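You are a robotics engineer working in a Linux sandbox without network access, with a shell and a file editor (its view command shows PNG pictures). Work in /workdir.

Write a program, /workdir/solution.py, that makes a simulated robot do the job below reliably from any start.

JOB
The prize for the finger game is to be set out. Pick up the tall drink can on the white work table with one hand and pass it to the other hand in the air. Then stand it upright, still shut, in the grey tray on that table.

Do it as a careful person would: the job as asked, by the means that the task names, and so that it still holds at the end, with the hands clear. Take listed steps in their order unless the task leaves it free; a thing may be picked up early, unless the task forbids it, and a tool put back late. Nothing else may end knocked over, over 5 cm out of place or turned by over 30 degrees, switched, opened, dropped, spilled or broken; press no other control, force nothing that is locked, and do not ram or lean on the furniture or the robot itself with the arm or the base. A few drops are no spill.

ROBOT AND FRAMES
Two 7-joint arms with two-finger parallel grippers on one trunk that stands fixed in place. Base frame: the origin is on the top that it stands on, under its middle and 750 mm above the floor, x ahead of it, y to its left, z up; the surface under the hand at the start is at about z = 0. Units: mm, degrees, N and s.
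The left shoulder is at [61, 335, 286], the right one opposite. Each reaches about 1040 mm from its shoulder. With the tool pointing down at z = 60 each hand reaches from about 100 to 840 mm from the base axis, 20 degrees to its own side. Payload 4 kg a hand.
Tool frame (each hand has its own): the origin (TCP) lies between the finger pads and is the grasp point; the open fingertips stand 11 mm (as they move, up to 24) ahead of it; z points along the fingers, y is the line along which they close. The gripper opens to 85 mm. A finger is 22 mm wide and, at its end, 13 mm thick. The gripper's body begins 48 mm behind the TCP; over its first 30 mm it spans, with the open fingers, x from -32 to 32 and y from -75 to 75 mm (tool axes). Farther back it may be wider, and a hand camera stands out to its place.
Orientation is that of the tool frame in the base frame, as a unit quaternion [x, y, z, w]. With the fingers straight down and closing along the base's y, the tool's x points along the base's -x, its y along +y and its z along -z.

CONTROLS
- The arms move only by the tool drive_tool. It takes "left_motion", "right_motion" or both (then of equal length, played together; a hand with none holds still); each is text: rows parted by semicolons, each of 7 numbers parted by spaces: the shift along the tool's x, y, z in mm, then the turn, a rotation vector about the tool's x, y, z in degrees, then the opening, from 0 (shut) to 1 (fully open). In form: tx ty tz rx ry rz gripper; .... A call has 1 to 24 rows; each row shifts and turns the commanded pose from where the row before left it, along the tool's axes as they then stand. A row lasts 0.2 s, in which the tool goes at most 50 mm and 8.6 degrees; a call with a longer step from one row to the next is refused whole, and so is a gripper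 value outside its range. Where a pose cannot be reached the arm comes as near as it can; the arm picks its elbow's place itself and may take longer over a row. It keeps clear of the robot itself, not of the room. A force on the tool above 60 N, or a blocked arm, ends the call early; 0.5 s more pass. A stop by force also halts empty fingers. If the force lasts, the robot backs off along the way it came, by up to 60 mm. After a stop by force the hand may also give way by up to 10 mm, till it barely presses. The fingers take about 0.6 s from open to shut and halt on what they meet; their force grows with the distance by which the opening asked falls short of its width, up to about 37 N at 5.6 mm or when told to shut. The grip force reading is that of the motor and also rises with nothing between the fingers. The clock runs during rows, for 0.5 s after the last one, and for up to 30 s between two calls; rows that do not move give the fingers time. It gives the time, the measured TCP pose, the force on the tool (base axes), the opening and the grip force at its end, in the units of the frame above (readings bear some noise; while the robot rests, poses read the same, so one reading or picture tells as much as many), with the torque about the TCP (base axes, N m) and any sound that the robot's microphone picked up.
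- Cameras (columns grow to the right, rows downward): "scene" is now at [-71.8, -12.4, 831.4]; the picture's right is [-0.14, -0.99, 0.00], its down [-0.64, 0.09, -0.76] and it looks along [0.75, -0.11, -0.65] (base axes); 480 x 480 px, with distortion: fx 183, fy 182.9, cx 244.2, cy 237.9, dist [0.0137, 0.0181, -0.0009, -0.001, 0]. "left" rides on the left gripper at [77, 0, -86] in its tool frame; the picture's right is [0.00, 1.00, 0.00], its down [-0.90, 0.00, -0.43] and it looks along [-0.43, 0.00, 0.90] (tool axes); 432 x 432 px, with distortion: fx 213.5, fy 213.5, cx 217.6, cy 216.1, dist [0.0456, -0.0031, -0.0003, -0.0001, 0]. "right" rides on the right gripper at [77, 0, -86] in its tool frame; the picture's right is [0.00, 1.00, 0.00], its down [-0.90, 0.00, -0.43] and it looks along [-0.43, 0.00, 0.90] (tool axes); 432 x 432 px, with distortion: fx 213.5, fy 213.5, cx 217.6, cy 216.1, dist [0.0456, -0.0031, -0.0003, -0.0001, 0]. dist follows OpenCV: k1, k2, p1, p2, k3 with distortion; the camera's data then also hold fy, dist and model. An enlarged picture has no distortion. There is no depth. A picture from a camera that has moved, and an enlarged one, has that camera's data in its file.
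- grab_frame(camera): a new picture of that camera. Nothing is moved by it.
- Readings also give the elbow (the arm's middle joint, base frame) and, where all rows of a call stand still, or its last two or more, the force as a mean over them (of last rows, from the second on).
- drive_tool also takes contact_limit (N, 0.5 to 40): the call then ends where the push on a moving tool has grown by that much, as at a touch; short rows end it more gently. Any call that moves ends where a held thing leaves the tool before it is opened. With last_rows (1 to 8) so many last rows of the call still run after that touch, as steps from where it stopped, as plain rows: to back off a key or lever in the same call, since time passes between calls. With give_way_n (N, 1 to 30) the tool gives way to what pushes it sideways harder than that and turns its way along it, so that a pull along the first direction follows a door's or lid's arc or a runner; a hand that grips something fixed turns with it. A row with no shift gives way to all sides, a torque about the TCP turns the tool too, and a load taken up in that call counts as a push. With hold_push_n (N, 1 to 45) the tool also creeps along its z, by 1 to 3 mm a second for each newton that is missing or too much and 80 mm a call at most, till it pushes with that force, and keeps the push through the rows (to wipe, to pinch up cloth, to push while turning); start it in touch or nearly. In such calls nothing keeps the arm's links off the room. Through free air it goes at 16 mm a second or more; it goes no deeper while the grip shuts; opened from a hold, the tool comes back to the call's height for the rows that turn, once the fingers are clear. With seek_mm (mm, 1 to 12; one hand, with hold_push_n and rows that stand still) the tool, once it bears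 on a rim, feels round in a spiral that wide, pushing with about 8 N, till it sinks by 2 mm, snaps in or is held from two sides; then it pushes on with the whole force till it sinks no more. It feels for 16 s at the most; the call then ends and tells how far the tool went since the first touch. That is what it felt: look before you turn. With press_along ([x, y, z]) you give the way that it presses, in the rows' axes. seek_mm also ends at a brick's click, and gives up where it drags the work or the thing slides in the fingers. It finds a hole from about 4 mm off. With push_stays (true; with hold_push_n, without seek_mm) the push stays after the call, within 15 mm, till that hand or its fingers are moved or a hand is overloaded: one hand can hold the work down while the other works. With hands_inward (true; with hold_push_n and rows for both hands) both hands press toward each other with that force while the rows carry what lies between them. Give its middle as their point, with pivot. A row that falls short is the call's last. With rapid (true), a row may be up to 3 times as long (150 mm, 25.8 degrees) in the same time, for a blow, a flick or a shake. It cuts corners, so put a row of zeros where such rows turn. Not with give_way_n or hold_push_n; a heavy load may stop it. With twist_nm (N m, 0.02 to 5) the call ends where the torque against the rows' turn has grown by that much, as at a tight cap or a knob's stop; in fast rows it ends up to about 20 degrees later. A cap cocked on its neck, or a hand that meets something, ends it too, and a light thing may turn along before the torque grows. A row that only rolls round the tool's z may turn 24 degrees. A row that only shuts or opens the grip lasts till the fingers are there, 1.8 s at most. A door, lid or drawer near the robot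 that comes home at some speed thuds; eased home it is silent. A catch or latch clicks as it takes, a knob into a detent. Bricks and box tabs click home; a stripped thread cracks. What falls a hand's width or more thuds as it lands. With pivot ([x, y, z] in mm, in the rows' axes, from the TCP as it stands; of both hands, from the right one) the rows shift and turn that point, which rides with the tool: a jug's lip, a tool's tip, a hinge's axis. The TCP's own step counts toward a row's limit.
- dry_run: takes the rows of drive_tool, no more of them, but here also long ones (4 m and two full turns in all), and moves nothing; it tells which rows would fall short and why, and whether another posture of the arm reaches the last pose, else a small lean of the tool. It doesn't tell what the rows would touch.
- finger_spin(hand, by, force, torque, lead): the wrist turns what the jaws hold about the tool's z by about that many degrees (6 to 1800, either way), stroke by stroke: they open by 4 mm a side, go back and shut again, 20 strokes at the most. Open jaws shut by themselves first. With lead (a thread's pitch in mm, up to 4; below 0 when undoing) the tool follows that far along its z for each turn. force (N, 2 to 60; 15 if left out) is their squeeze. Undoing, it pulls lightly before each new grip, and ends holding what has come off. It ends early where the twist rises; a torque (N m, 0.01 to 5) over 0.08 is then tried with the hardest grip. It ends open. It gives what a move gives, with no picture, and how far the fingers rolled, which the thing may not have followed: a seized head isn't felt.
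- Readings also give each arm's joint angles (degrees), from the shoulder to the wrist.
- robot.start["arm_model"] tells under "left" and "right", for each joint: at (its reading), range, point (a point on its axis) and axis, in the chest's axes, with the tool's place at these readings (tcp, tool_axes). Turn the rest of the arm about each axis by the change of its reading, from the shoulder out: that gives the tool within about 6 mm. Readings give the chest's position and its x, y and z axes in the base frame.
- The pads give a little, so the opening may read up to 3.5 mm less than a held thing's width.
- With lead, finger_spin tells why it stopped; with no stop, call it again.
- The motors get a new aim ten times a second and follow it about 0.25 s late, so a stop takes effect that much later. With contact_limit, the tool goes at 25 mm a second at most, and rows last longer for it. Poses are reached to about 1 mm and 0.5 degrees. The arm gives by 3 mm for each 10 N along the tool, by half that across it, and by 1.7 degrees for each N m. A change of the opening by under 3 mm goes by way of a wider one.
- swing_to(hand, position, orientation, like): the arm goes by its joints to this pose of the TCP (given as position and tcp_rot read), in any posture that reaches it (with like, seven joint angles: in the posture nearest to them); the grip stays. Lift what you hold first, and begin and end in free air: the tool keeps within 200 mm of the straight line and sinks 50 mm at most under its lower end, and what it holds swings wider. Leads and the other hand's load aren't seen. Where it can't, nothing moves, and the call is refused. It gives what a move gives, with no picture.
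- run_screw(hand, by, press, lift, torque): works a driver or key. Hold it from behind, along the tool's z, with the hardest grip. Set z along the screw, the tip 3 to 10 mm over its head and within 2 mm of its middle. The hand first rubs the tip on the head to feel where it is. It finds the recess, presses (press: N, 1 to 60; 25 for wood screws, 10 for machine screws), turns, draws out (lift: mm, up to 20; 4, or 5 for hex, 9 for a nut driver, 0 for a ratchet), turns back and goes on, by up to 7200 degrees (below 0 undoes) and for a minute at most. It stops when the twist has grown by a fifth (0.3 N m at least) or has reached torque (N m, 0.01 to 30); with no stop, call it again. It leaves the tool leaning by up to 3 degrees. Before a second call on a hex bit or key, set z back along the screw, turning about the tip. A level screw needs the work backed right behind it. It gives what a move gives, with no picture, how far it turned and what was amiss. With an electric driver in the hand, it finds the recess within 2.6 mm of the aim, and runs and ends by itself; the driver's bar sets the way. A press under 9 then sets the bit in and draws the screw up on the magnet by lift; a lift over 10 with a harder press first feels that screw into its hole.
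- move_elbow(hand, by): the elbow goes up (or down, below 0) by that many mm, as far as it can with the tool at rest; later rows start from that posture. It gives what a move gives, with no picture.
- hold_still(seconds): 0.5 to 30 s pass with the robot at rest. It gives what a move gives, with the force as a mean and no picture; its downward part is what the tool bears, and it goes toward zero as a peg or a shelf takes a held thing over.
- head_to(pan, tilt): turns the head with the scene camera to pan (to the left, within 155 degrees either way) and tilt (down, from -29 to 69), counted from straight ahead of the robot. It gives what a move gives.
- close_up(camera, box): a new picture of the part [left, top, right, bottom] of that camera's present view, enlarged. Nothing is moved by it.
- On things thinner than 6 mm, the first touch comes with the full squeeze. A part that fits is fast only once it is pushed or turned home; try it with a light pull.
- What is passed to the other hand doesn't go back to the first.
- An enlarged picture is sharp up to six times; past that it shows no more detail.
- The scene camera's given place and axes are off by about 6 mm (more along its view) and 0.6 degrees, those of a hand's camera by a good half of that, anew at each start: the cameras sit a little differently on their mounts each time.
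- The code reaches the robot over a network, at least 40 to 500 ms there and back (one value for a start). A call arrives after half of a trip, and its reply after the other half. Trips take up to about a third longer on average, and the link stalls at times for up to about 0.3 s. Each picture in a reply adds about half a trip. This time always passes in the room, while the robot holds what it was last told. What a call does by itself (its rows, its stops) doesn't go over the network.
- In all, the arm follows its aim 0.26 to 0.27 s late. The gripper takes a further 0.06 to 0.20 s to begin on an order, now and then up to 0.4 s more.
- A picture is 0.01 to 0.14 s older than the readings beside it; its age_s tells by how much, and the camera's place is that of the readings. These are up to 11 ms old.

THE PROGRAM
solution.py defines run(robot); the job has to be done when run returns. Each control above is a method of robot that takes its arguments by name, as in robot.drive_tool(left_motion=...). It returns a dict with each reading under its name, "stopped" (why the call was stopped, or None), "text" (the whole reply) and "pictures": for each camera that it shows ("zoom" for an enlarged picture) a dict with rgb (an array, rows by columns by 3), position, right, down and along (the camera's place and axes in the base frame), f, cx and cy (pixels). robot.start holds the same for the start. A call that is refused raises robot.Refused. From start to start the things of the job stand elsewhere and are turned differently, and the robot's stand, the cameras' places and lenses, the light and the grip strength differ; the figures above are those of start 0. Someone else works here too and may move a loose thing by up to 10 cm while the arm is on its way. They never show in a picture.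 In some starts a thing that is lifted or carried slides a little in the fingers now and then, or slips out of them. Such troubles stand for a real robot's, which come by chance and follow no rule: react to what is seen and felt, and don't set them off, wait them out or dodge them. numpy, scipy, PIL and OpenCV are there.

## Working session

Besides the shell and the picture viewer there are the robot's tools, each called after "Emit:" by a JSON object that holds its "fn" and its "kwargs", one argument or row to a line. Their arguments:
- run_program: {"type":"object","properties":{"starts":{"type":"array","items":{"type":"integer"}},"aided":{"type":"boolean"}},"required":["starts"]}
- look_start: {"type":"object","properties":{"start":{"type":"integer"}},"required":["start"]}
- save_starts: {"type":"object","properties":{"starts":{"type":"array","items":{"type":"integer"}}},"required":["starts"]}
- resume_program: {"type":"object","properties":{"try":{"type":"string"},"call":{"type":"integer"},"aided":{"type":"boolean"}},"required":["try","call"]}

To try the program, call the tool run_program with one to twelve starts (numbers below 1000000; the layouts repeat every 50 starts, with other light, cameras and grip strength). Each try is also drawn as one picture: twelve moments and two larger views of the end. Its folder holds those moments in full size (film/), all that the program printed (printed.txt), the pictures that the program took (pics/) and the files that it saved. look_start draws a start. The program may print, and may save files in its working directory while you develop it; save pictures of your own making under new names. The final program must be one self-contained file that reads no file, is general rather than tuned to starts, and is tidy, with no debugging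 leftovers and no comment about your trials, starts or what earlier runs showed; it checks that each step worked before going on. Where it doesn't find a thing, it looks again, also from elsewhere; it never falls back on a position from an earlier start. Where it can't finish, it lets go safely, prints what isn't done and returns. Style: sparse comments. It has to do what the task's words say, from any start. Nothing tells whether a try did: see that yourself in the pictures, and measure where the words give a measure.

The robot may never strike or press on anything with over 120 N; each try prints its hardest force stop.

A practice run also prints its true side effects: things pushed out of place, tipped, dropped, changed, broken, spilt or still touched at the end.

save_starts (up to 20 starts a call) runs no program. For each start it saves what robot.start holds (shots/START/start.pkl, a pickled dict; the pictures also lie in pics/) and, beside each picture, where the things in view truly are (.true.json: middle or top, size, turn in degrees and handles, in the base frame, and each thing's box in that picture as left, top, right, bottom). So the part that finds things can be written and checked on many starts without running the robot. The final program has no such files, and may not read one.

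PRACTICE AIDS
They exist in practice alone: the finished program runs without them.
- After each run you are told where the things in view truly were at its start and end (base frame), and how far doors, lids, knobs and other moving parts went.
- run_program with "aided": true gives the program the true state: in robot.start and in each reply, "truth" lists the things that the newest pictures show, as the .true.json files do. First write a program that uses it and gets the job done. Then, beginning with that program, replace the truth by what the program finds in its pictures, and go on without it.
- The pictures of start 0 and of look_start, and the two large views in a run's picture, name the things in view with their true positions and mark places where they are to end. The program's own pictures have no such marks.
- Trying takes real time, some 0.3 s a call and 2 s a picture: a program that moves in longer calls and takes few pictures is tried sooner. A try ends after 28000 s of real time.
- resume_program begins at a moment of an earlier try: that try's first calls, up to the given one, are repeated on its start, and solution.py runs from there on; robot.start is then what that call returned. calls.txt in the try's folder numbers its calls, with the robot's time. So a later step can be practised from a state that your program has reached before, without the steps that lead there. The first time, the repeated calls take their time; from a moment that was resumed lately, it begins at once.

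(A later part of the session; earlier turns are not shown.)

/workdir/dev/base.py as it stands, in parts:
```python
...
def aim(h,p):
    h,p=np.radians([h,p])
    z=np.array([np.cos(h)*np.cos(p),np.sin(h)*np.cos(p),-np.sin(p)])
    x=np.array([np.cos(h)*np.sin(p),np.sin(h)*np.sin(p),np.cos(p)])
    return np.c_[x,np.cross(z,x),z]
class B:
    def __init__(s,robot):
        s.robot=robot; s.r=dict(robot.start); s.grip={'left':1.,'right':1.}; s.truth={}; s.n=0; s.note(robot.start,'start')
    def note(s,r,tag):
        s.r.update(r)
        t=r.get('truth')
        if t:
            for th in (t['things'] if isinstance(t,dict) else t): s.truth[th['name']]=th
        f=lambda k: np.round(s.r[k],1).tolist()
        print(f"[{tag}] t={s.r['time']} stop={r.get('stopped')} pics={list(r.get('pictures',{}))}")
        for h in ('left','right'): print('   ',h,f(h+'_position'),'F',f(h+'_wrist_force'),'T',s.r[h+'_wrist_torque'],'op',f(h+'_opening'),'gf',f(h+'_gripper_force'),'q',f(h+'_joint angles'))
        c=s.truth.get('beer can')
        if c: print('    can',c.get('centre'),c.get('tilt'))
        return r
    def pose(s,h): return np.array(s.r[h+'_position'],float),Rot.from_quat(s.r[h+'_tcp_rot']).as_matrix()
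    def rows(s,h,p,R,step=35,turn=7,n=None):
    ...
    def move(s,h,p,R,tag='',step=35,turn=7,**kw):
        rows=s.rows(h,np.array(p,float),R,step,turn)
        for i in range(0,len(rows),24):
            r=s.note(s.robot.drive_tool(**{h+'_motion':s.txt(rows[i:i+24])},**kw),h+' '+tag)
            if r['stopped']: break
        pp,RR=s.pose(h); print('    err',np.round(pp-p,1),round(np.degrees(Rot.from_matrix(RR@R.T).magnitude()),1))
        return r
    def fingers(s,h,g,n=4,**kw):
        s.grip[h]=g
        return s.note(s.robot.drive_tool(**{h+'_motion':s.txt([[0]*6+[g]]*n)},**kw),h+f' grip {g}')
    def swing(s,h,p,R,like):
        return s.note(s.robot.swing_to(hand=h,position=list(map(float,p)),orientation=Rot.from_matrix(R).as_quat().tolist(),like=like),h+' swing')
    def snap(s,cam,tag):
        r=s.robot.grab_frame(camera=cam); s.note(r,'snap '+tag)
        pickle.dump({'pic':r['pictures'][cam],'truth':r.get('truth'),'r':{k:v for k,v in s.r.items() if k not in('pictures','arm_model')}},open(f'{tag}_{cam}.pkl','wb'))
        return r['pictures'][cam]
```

```bash
cd /workdir/runs/004_start0; cat calls.txt | cut -c1-110 | sed -n 30,60p; cat > /workdir/dev/mont.py <<'E'
import sys
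from PIL import Image, ImageDraw
out,cols=sys.argv[1],int(sys.argv[2]); fs=sys.argv[3:]
S=432
im=Image.new('RGB',(S*cols,S*((len(fs)+cols-1)//cols)))
for i,f in enumerate(fs):
    a=Image.open(f).convert('RGB').resize((S,S)); ImageDraw.Draw(a).text((3,3),'/'.join(f.split('/')[-3:]),fill=(255,255,0)); im.paste(a,(S*(i%cols),S*(i//cols)))
im.save(out)
E
cd pics; python3 /workdir/dev/mont.py /workdir/pics/r4.png 4 007_scene.png 008_right.png 009_left.png 012_right.png 015_right.png 017_right.png 020_right.png 026_right.png 028_right.png 031_left.png 032_scene.png 035_left.png 042_right.png 043_left.png 046_left.png 053_left.png
```

```text
30 58.3 s grab_frame
31 60.6 s drive_tool
32 62.0 s hold_still
33 64.3 s drive_tool
34 64.8 s grab_frame
35 65.3 s grab_frame
36 65.9 s grab_frame
37 69.2 s drive_tool
38 69.6 s grab_frame
39 73.4 s drive_tool
40 74.8 s hold_still
41 77.8 s drive_tool
42 80.3 s drive_tool
43 80.7 s grab_frame
44 81.3 s grab_frame
```

View /workdir/pics/r4.png

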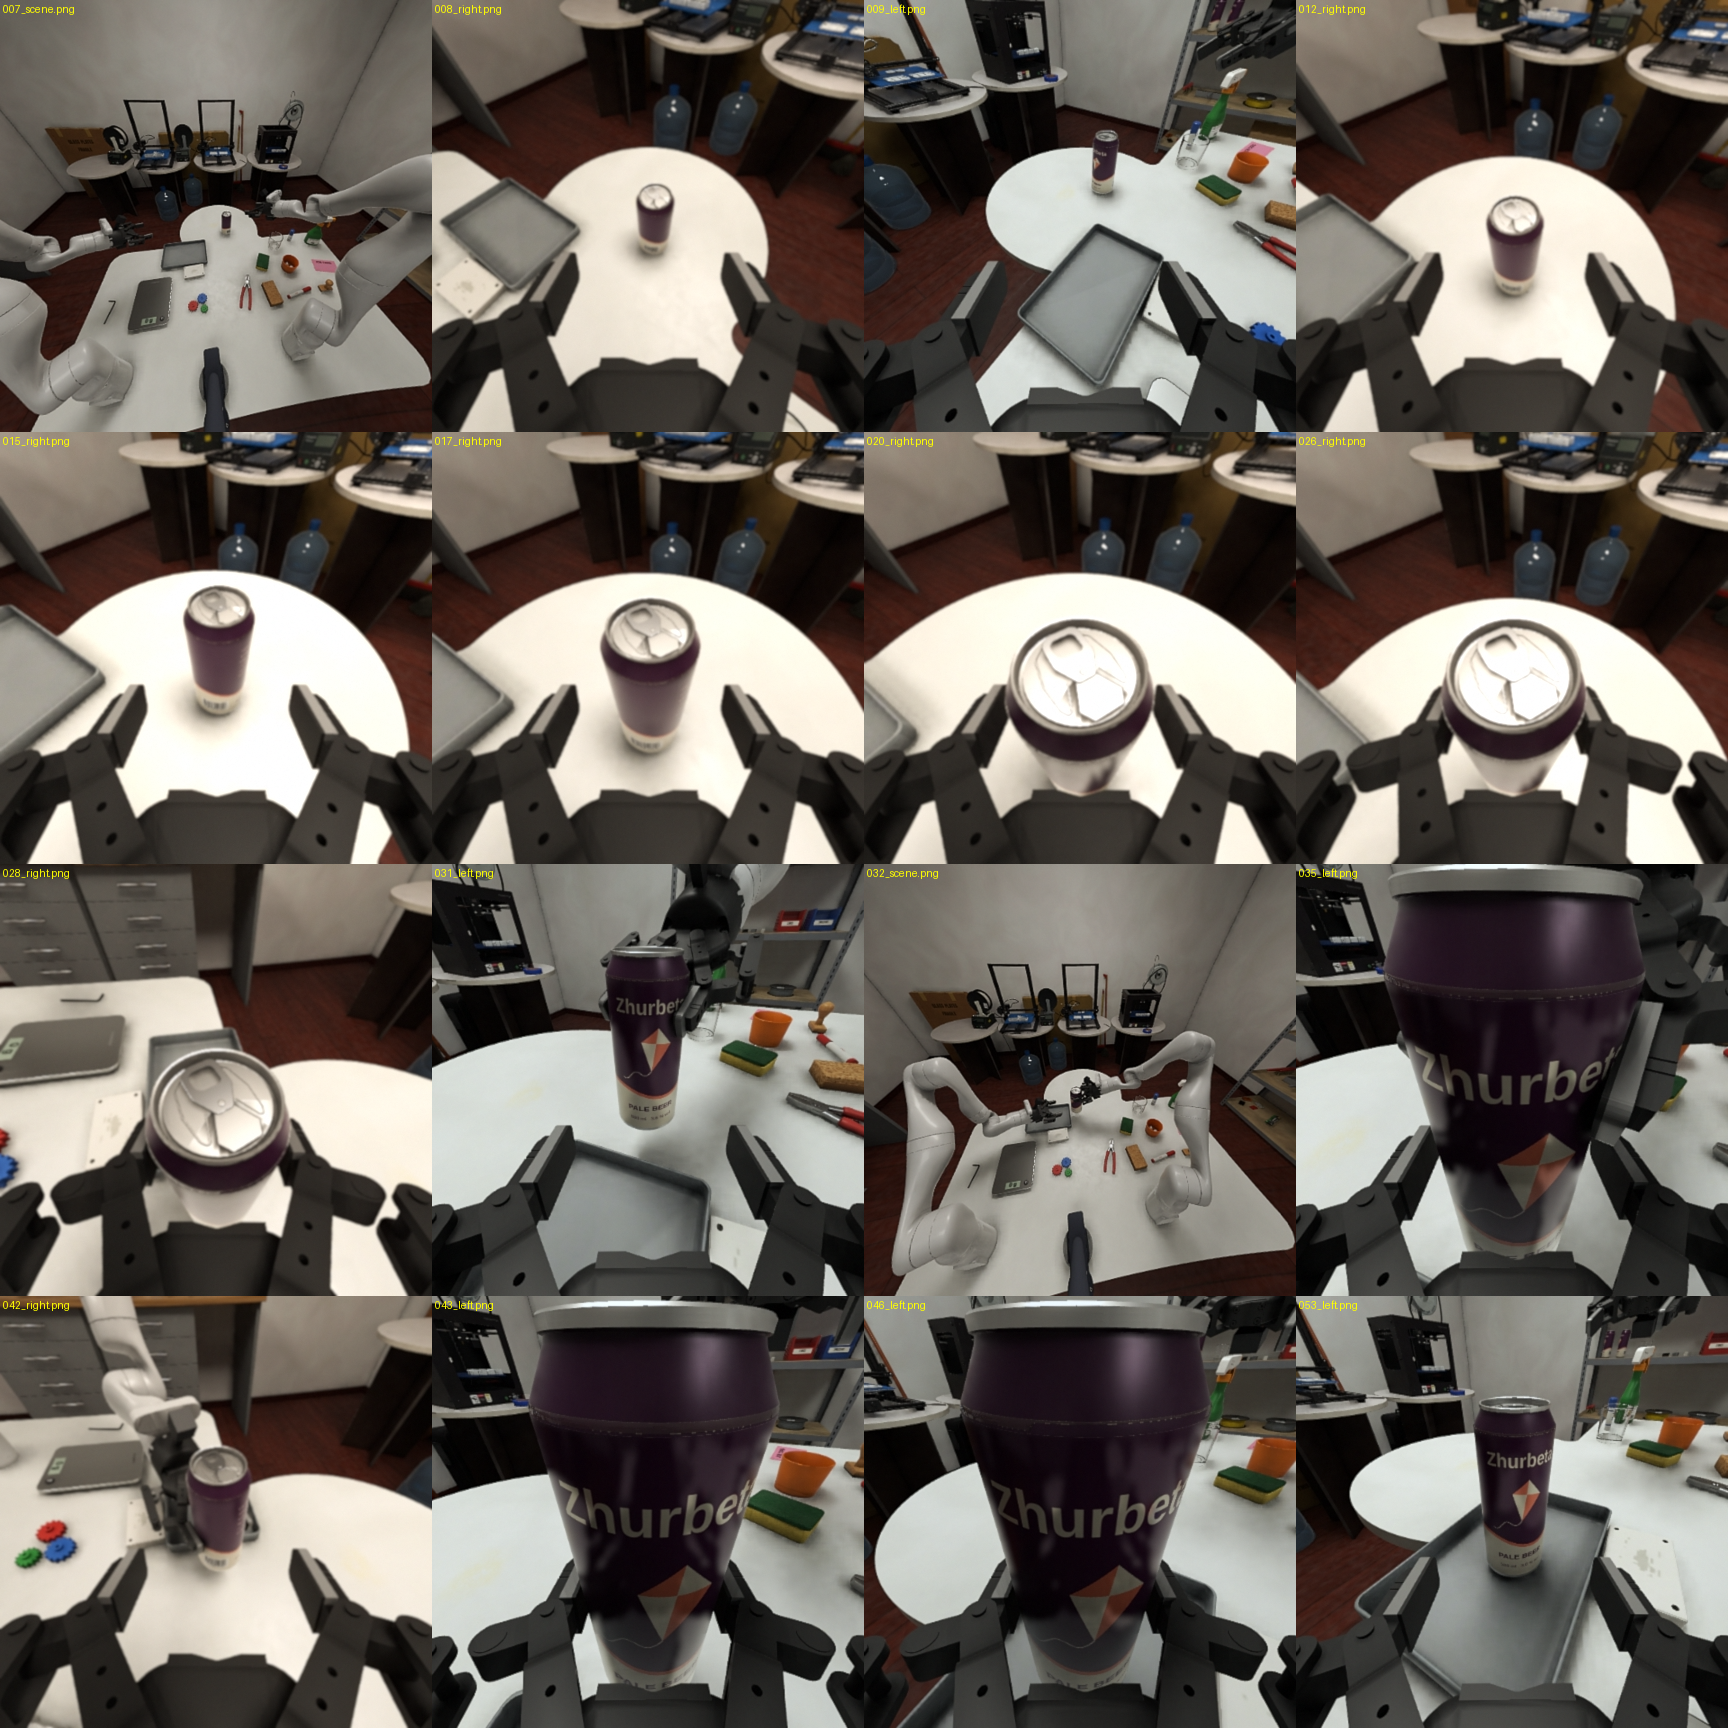

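```bash
cd /workdir; cat dev/base.py > solution.py; cat >> solution.py <<'E'
def run(robot):
    b=B(robot); b.grip['left']=0.
    print(robot.hold_still(seconds=3)['text'])
    p,R=b.pose('left')
    print(b.move('left',p+[0,0,40],R,'up')['text'])
    print(b.note(robot.hold_still(seconds=3),'h')['text'][:300])
    b.move('left',p+[0,0,40],aim(-70,40),'tilt')
    b.note(robot.hold_still(seconds=2),'h')
    b.move('left',p+[0,-60,0],R,'back')
    b.move('left',p+[0,-60,-70],R,'down',step=4,contact_limit=2)
    b.note(robot.hold_still(seconds=2),'h')
    print(b.fingers('left',1.)['text'])
    b.note(robot.hold_still(seconds=2),'h')
    print(b.fingers('left',0.)['text'])
    b.move('left',p+[0,-60,0],R,'up')
    b.note(robot.hold_still(seconds=2),'h')
    print(robot.dry_run(left_motion='0 0 900 0 0 0 0; 0 0 -900 0 0 0 0; 0 0 -400 0 0 0 0')['text'])
E
```

```text
(no output)
```

Emit:
{"fn": "resume_program", "kwargs": {
  "try": "runs/004_start0",
  "call": 33,
  "aided": true
}}

```text
start 0: the program ran to its end; ended at 98 s after 14 calls; force stops 0; side effects: can is still touched; picture: runs/005_start0/film.png
truly, at the start (base frame, mm): beer can middle [718.0, -169.0, 84.0], turned 156.0 degrees; print tray top [560.0, 111.0, 3.0], turned -90.0 degrees; ring pull middle [718.0, -170.0, 165.0], turned 156.0 degrees; printed block middle [435.0, 60.0, 11.0], turned -86.0 degrees; sponge middle [435.0, -335.0, 16.0]; kitchen scale middle [310.0, 260.0, 9.0], turned -90.0 degrees; printed gear middle [288.0, 25.0, 9.0], turned -73.0 degrees; printed gear middle [260.0, 70.0, 9.0], turned -90.0 degrees; kitchen scale tare button middle [224.0, 205.0, 19.0], slid to -0.0 (shut 0.0, open 2.0); printed gear middle [240.0, 18.0, 9.0], turned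 -56.0 degrees; tumbler middle [550.0, -450.0, 46.0], turned -90.0 degrees; pliers middle [288.0, -208.0, 8.0], turned -20.0 degrees; sanding block middle [260.0, -320.0, 15.0], turned 5.0 degrees; scrap cup middle [390.0, -470.0, 33.0], turned -90.0 degrees; support scrap middle [407.0, -470.0, 10.0], turned -10.0 degrees; support scrap middle [382.0, -484.0, 10.0], turned -50.0 degrees
truly, at the end (base frame, mm): beer can middle [560.0, -121.0, 139.0], turned -154.0 degrees; print tray top [560.0, 111.0, 3.0], turned -90.0 degrees; ring pull middle [560.0, -122.0, 220.0], turned -154.0 degrees; printed block middle [435.0, 60.0, 11.0], turned -86.0 degrees; sponge middle [435.0, -335.0, 16.0]; pliers middle [288.0, -208.0, 8.0], turned -20.0 degrees; printed gear middle [288.0, 25.0, 9.0], turned -73.0 degrees; tumbler middle [550.0, -450.0, 46.0], turned -90.0 degrees; printed gear middle [240.0, 18.0, 9.0], turned -56.0 degrees; printed gear middle [260.0, 70.0, 9.0], turned -90.0 degrees; sanding block middle [260.0, -320.0, 15.0], turned 5.0 degrees; scrap cup middle [390.0, -470.0, 33.0], turned -90.0 degrees; glue stick middle [580.0, -570.0, 49.0], turned -90.0 degrees
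truly, parts that move: kitchen scale tare button slides from 0 (shut) to 2 (open) mm: -0 at the start, -0 to -0 on the way, -0 at the end
0.0, 1.0]]
head pan, tilt: [-8.0, 40.6]
[h] t=91.2 stop=None pics=[]
    left [559.2, -119.6, 70.5] F [-0.4, -0.3, 1.1] T [-0.01, -0.01, -0.02] op 84.9 gf 0.0 q [12.2, 70.7, -14.4, 104.4, 52.1, -66.0, 3.9]
    right [540.7, -167.5, 236.1] F [-0.4, 0.0, 0.6] T [0.0, 0.01, 0.01] op 85.5 gf 0.0 q [-29.4, 40.2, -21.9, 104.7, 117.7, -61.5, -43.9]
    can [559.0, -120.0, 84.0] 0
[left grip 0.0] t=93.4 stop=None pics=[]
    left [559.2, -119.5, 70.6] F [0.1, -0.3, -0.3] T [-0.06, 0.0, -0.04] op 62.1 gf 36.3 q [12.2, 70.7, -14.4, 104.4, 52.1, -66.0, 4.0]
    right [540.7, -167.5, 236.1] F [-0.1, 0.8, 0.1] T [-0.03, -0.01, 0.01] op 85.5 gf 0.1 q [-29.4, 40.2, -21.9, 104.7, 117.7, -61.5, -44.0]
    can [559.0, -120.0, 84.0] 0
time: 93.4
left_position: [559.2, -119.5, 70.6]
left_tcp_rot: [0.629, -0.436, 0.527, 0.369]
left_wrist_force: [0.1, -0.3, -0.3]
left_mean force: [-0.01, 0.17, -0.14]
left_wrist_torque: [-0.06, 0.0, -0.04]
left_opening: 62.1
left_gripper_force: 36.3
left_joint angles: [12.2, 70.7, -14.4, 104.4, 52.1, -66.0, 4.0]
left_elbow: [450.7, 251.7, 425.9]
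right_position: [540.7, -167.5, 236.1]
right_tcp_rot: [0.646, 0.543, 0.413, -0.344]
right_wrist_force: [-0.1, 0.8, 0.1]
right_mean force: [-0.06, -0.13, -0.03]
right_wrist_torque: [-0.03, -0.01, 0.01]
right_opening: 85.5
right_gripper_force: 0.1
right_joint angles: [-29.4, 40.2, -21.9, 104.7, 117.7, -61.5, -44.0]
right_elbow: [291.5, -467.0, 608.1]
left joints allow a turn about the tool's z of: [280.0, -340.0]
chest position: [0.1, -0.0, 285.8]
chest axes: [[1.0, 0.0, 0.0], [0.0, 1.0, 0.0], [0.0, 0.0, 1.0]]
head pan, tilt: [-8.0, 40.6]
[left up] t=94.8 stop=None pics=[]
    left [559.4, -120.5, 125.0] F [-0.7, 0.5, -4.7] T [0.03, 0.0, -0.03] op 62.1 gf 37.0 q [11.3, 63.1, -15.9, 107.2, 52.8, -62.3, 0.3]
    right [540.7, -167.5, 236.0] F [-0.1, 0.1, -0.1] T [-0.02, -0.02, 0.03] op 85.5 gf 0.1 q [-29.4, 40.2, -21.9, 104.7, 117.7, -61.5, -43.9]
    can [560.0, -121.0, 139.0] 0
    err [-0.3 -0.5 -0.8] 0.4
[h] t=97.7 stop=None pics=[]
    left [559.6, -120.5, 125.1] F [0.4, 0.1, -4.2] T [0.02, 0.01, 0.05] op 62.1 gf 35.8 q [11.3, 63.1, -15.9, 107.2, 52.8, -62.3, 0.3]
    right [540.7, -167.5, 236.1] F [-0.1, 0.2, 0.2] T [0.02, -0.03, 0.0] op 85.5 gf 0.0 q [-29.4, 40.2, -21.9, 104.7, 117.7, -61.5, -44.0]
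    can [560.0, -121.0, 139.0] 0
left hand would fall short: row 1, 2 (row 1: joint 4 at its end (1 is at the shoulder); short by 542.0 mm and 0.0 degrees; another posture of the arm reaches the last pose)
```

```bash
cd /workdir/runs/005_start0; grep -v -E "^(right_|chest|head|left_(tcp|elb|joint|pos)|    right)" printed.txt | cut -c1-220 | head -70
```

```text
[start] t=62.7 stop=None pics=[]
    left [559.7, -60.0, 125.8] F [-0.3, 0.1, -0.5] T [0.02, 0.02, 0.03] op 62.5 gf 35.3 q [1.7, 63.2, -18.2, 111.1, 60.1, -62.7, 2.3]
    can [560.0, -60.0, 142.0] 0
time: 66.5
left_wrist_force: [0.1, -0.1, 0.4]
left_mean force: [0.07, 0.02, -0.02]
left_wrist_torque: [-0.01, 0.01, 0.02]
left_opening: 62.5
left_gripper_force: 34.6
[left up] t=67.9 stop=None pics=[]
    left [559.6, -60.0, 166.0] F [0.1, 0.3, -5.5] T [-0.02, -0.03, -0.01] op 62.5 gf 34.8 q [0.9, 57.5, -19.6, 112.7, 60.4, -60.2, -1.4]
    can [560.0, -61.0, 182.0] 0
    err [-0.1  0.   0.2] 0.1
time: 67.9
left_wrist_force: [0.1, 0.3, -5.5]
left_wrist_torque: [-0.02, -0.03, -0.01]
left_opening: 62.5
left_gripper_force: 34.8
left joints allow a turn about the tool's z of: [230.0, -350.0]
[h] t=71.7 stop=None pics=[]
    left [559.8, -60.1, 166.1] F [0.5, -0.1, -4.3] T [0.01, -0.02, -0.01] op 62.5 gf 34.9 q [0.9, 57.6, -19.6, 112.7, 60.4, -60.3, -1.4]
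    can [560.0, -61.0, 182.0] 0
time: 71.7
left_wrist_force: [0.5, -0.1, -4.3]
left_mean force: [0.02, 0.04, -5.02]
left_wrist_torque: [0.01, -0.02, -0.01]
left_opening: 62.5
left_gripper_force: 34.9
[left tilt] t=73.9 stop=None pics=[]
    left [559.7, -59.9, 166.7] F [0.2, -0.4, -6.1] T [0.04, 0.03, 0.01] op 62.5 gf 34.9 q [9.9, 40.0, -17.4, 103.6, 95.5, -25.2, -54.2]
    can [563.0, -68.0, 180.0] 30
    err [0.  0.1 0.9] 0.4
[h] t=76.9 stop=None pics=[]
    left [560.0, -59.7, 166.7] F [0.6, 1.2, -5.4] T [0.03, 0.0, 0.01] op 62.5 gf 34.6 q [9.9, 40.0, -17.4, 103.6, 95.5, -25.2, -54.1]
    can [563.0, -67.0, 180.0] 30
[left back] t=79.0 stop=None pics=[]
    left [560.1, -120.4, 125.9] F [0.0, -0.4, -4.2] T [0.03, 0.01, 0.0] op 62.5 gf 34.0 q [12.0, 63.2, -15.1, 107.6, 51.6, -63.8, 0.8]
    can [560.0, -120.0, 140.0] 0
    err [ 0.4 -0.4  0.1] 0.4
[left down] t=83.3 stop=stopped in row 17 (left hand): the force on the tool changed by as much as was asked; the commanded pose now lies on the row's line, as far along as the tool got pics=[]
    left [559.2, -119.6, 70.5] F [0.3, 0.4, -2.6] T [-0.01, -0.09, 0.02] op 62.5 gf 34.1 q [12.2, 70.7, -14.4, 104.4, 52.1, -66.0, 4.0]
    can [559.0, -119.0, 84.0] 0
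    err [-0.5  0.4 14.7] 0.2
[h] t=86.2 stop=None pics=[]
    left [559.2, -119.6, 70.6] F [0.4, 0.3, -5.7] T [0.01, -0.02, 0.0] op 62.5 gf 33.9 q [12.2, 70.7, -14.4, 104.4, 52.1, -66.0, 3.9]
    can [559.0, -120.0, 84.0] 0
[left grip 1.0] t=88.3 stop=None pics=[]
    left [559.2, -119.6, 70.4] F [-0.2, -1.0, -0.2] T [0.03, -0.02, 0.0] op 84.9 gf 0.1 q [12.2, 70.7, -14.4, 104.4, 52.1, -66.0, 3.9]
    can [559.0, -120.0, 84.0] 0
time: 88.3
left_wrist_force: [-0.2, -1.0, -0.2]
left_mean force: [-0.01, 0.02, -0.93]
left_wrist_torque: [0.03, -0.02, 0.0]
left_opening: 84.9
left_gripper_force: 0.1
left joints allow a turn about the tool's z of: [280.0, -340.0]
[h] t=91.2 stop=None pics=[]
    left [559.2, -119.6, 70.5] F [-0.4, -0.3, 1.1] T [-0.01, -0.01, -0.02] op 84.9 gf 0.0 q [12.2, 70.7, -14.4, 104.4, 52.1, -66.0, 3.9]
    can [559.0, -120.0, 84.0] 0
[left grip 0.0] t=93.4 stop=None pics=[]
    left [559.2, -119.5, 70.6] F [0.1, -0.3, -0.3] T [-0.06, 0.0, -0.04] op 62.1 gf 36.3 q [12.2, 70.7, -14.4, 104.4, 52.1, -66.0, 4.0]
    can [559.0, -120.0, 84.0] 0
time: 93.4
left_wrist_force: [0.1, -0.3, -0.3]
left_mean force: [-0.01, 0.17, -0.14]
left_wrist_torque: [-0.06, 0.0, -0.04]
left_opening: 62.1
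left_gripper_force: 36.3
left joints allow a turn about the tool's z of: [280.0, -340.0]
[left up] t=94.8 stop=None pics=[]
```

```bash
cd /workdir; python3 - <<'E'
t=open('dev/base.py').read()
t=t.replace("class B:","LOG=open('log.txt','w')\ndef print(*a):\n    LOG.write(' '.join(map(str,a))+'\\n'); LOG.flush()\nclass B:")
t=t.replace("""if c: print('    can',c.get('centre'),c.get('tilt'))""","""if c: print('    can',c.get('centre'),c.get('tilt'),'tray',s.truth.get('print tray',{}).get('top'),s.truth.get('print tray',{}).get('yaw'),{k:v for k,v in r.items() if 'sound' in k or 'hear' in k})""")
t=t.replace("        return r\n    def pose","        for l in r['text'].split('\\n'):\n            if not l.startswith(('left_','right_','time','chest','head','left joints','right joints')): print('    TEXT',l)\n        return r\n    def pose")
open('dev/base.py','w').write(t)
E
cat dev/base.py > solution.py; cat >> solution.py <<'E'
def run(robot):
    b=B(robot)
    for h in ('right','left'):
        p,R=b.pose(h); b.move(h,[p[0],p[1],330],R,'up')
    b.swing('right',[560,-270,320],aim(35,30),[-25,35,-20,130,45,-50,0])
    b.swing('left',[500,250,300],aim(-55,20),[-25,45,-10,125,70,-60,10])
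    robot.head_to(pan=0,tilt=48)
    b.snap('scene','a'); b.snap('right','a'); b.snap('left','a')
    for k in range(3):
        c=np.array(b.truth['beer can']['centre']); 
        rad=np.degrees(np.arctan2(c[1]+335,c[0]-61))
        R=aim(rad+20,25); g=np.array([c[0],c[1],126.])
        pre=g-110*R[:,2]
        b.move('right',pre+[0,0,60],R,'pre0'); b.snap('right','b')
        if np.linalg.norm(c-b.truth['beer can']['centre'])>4: continue
        b.move('right',pre,R,'pre'); b.snap('right','c')
        if np.linalg.norm(c-b.truth['beer can']['centre'])>4: continue
        b.move('right',g-55*R[:,2],R,'near',step=20); b.snap('right','d')
        if np.linalg.norm(c-b.truth['beer can']['centre'])>4: b.move('right',pre,R,'back'); continue
        break
    b.move('right',g,R,'in',step=10,contact_limit=4)
    b.fingers('right',0.)
    b.move('right',g+[0,0,60],R,'lift',step=15); b.note(robot.hold_still(seconds=0.5),'hold');b.snap('right','g')
    if b.r['right_opening']<50: b.snap('scene','z'); return
    H=np.array([580,-80,60.])
    Rr=aim(80,25); Rl=aim(-70,8)
    b.move('right',H+[0,0,126],Rr,'carry',step=25,turn=5); b.snap('right','h')
    if b.r['right_opening']<50: b.snap('scene','z'); return
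    gl=H+[0,0,66]
    b.move('left',gl-120*Rl[:,2],Rl,'pre'); b.snap('left','i'); b.snap('scene','i')
    if b.r['right_opening']<50: b.snap('scene','z'); return
    b.move('left',gl,Rl,'in',step=10,contact_limit=4)
    b.fingers('left',0.)
    b.fingers('right',1.); b.note(robot.hold_still(seconds=0.5),'hold')
    b.move('right',H+[0,0,126]-120*Rr[:,2],Rr,'back',step=20); b.snap('right','l'); b.snap('left','l'); b.snap('scene','l')
    b.move('left',gl+[0,0,10],Rl,'up'); b.note(robot.hold_still(seconds=0.5),'hold')
    if b.r['left_opening']<50: b.snap('scene','z'); return
    t=np.array(b.truth['print tray']['top'])
    Rl=aim(-60,8)
    b.move('left',t+[0,0,66+67],Rl,'carry',step=25); b.snap('right','m'); b.snap('scene','m')
    if b.r['left_opening']<50: b.snap('scene','z'); return
    t=np.array(b.truth['print tray']['top'])
    b.move('left',t+[0,0,66+67],Rl,'carry2',step=25)
    b.move('left',t+[0,0,66-10],Rl,'down',step=5,contact_limit=4)
    b.note(robot.hold_still(seconds=0.5),'hold')
    b.fingers('left',1.)
    p,_=b.pose('left')
    b.move('left',p-110*Rl[:,2]+[0,0,10],Rl,'back',step=15); b.snap('left','n'); b.snap('right','n'); b.snap('scene','n')
E
cat > dev/brief.py <<'E'
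import re,sys
for d in sys.argv[1:]:
    print('==',d)
    t=open(d+'/log.txt').read(); last=None; out=[]
    for blk in re.split(r'\n(?=\[)',t):
        L=blk.split('\n'); tag=re.match(r'\[(.*?)\]',L[0]).group(1)
        if tag.startswith('snap'): tag=''
        m=re.search(r'can (\[.*?\]) (\S+) tray (\S.*?\]|None) (\S+)',blk)
        st=re.search(r'stop=(.*) pics',L[0]).group(1)
        s=''
        if m:
            can=[int(float(v)) for v in m.group(1)[1:-1].split(',')]; cur=(can,m.group(2),m.group(3),m.group(4))
            if last is None or max(abs(a-b) for a,b in zip(can,last[0]))>1 or abs(int(cur[1])-int(last[1]))>1: s+=f'{can}t{cur[1]}'.replace(' ','')
            if last is None or cur[2]!=last[2]: s+=f' TRAY{cur[2]}{cur[3]}'
            last=cur
        if st!='None' and 'down' not in tag: s+=' STOP '+st[:150]
        e=re.search(r'err \[(.*?)\] (\S+)',blk)
        if e and 'down' not in tag and (max(abs(float(v)) for v in e.group(1).split())>3 or float(e.group(2))>1.5): s+=' ERR'+e.group(0)
        for x in re.findall(r'TEXT (.*)',blk):
            if 'stopped in row' not in x: s+=' TEXT '+x[:100]
        if tag=='hold': s+=' '+','.join(re.findall(r'F \[.*?, .*?, (.*?)\]',blk))
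        if s: out.append(f'{tag}:{s}')
    print(' | '.join(out))
E
```

```text
(no output)
```

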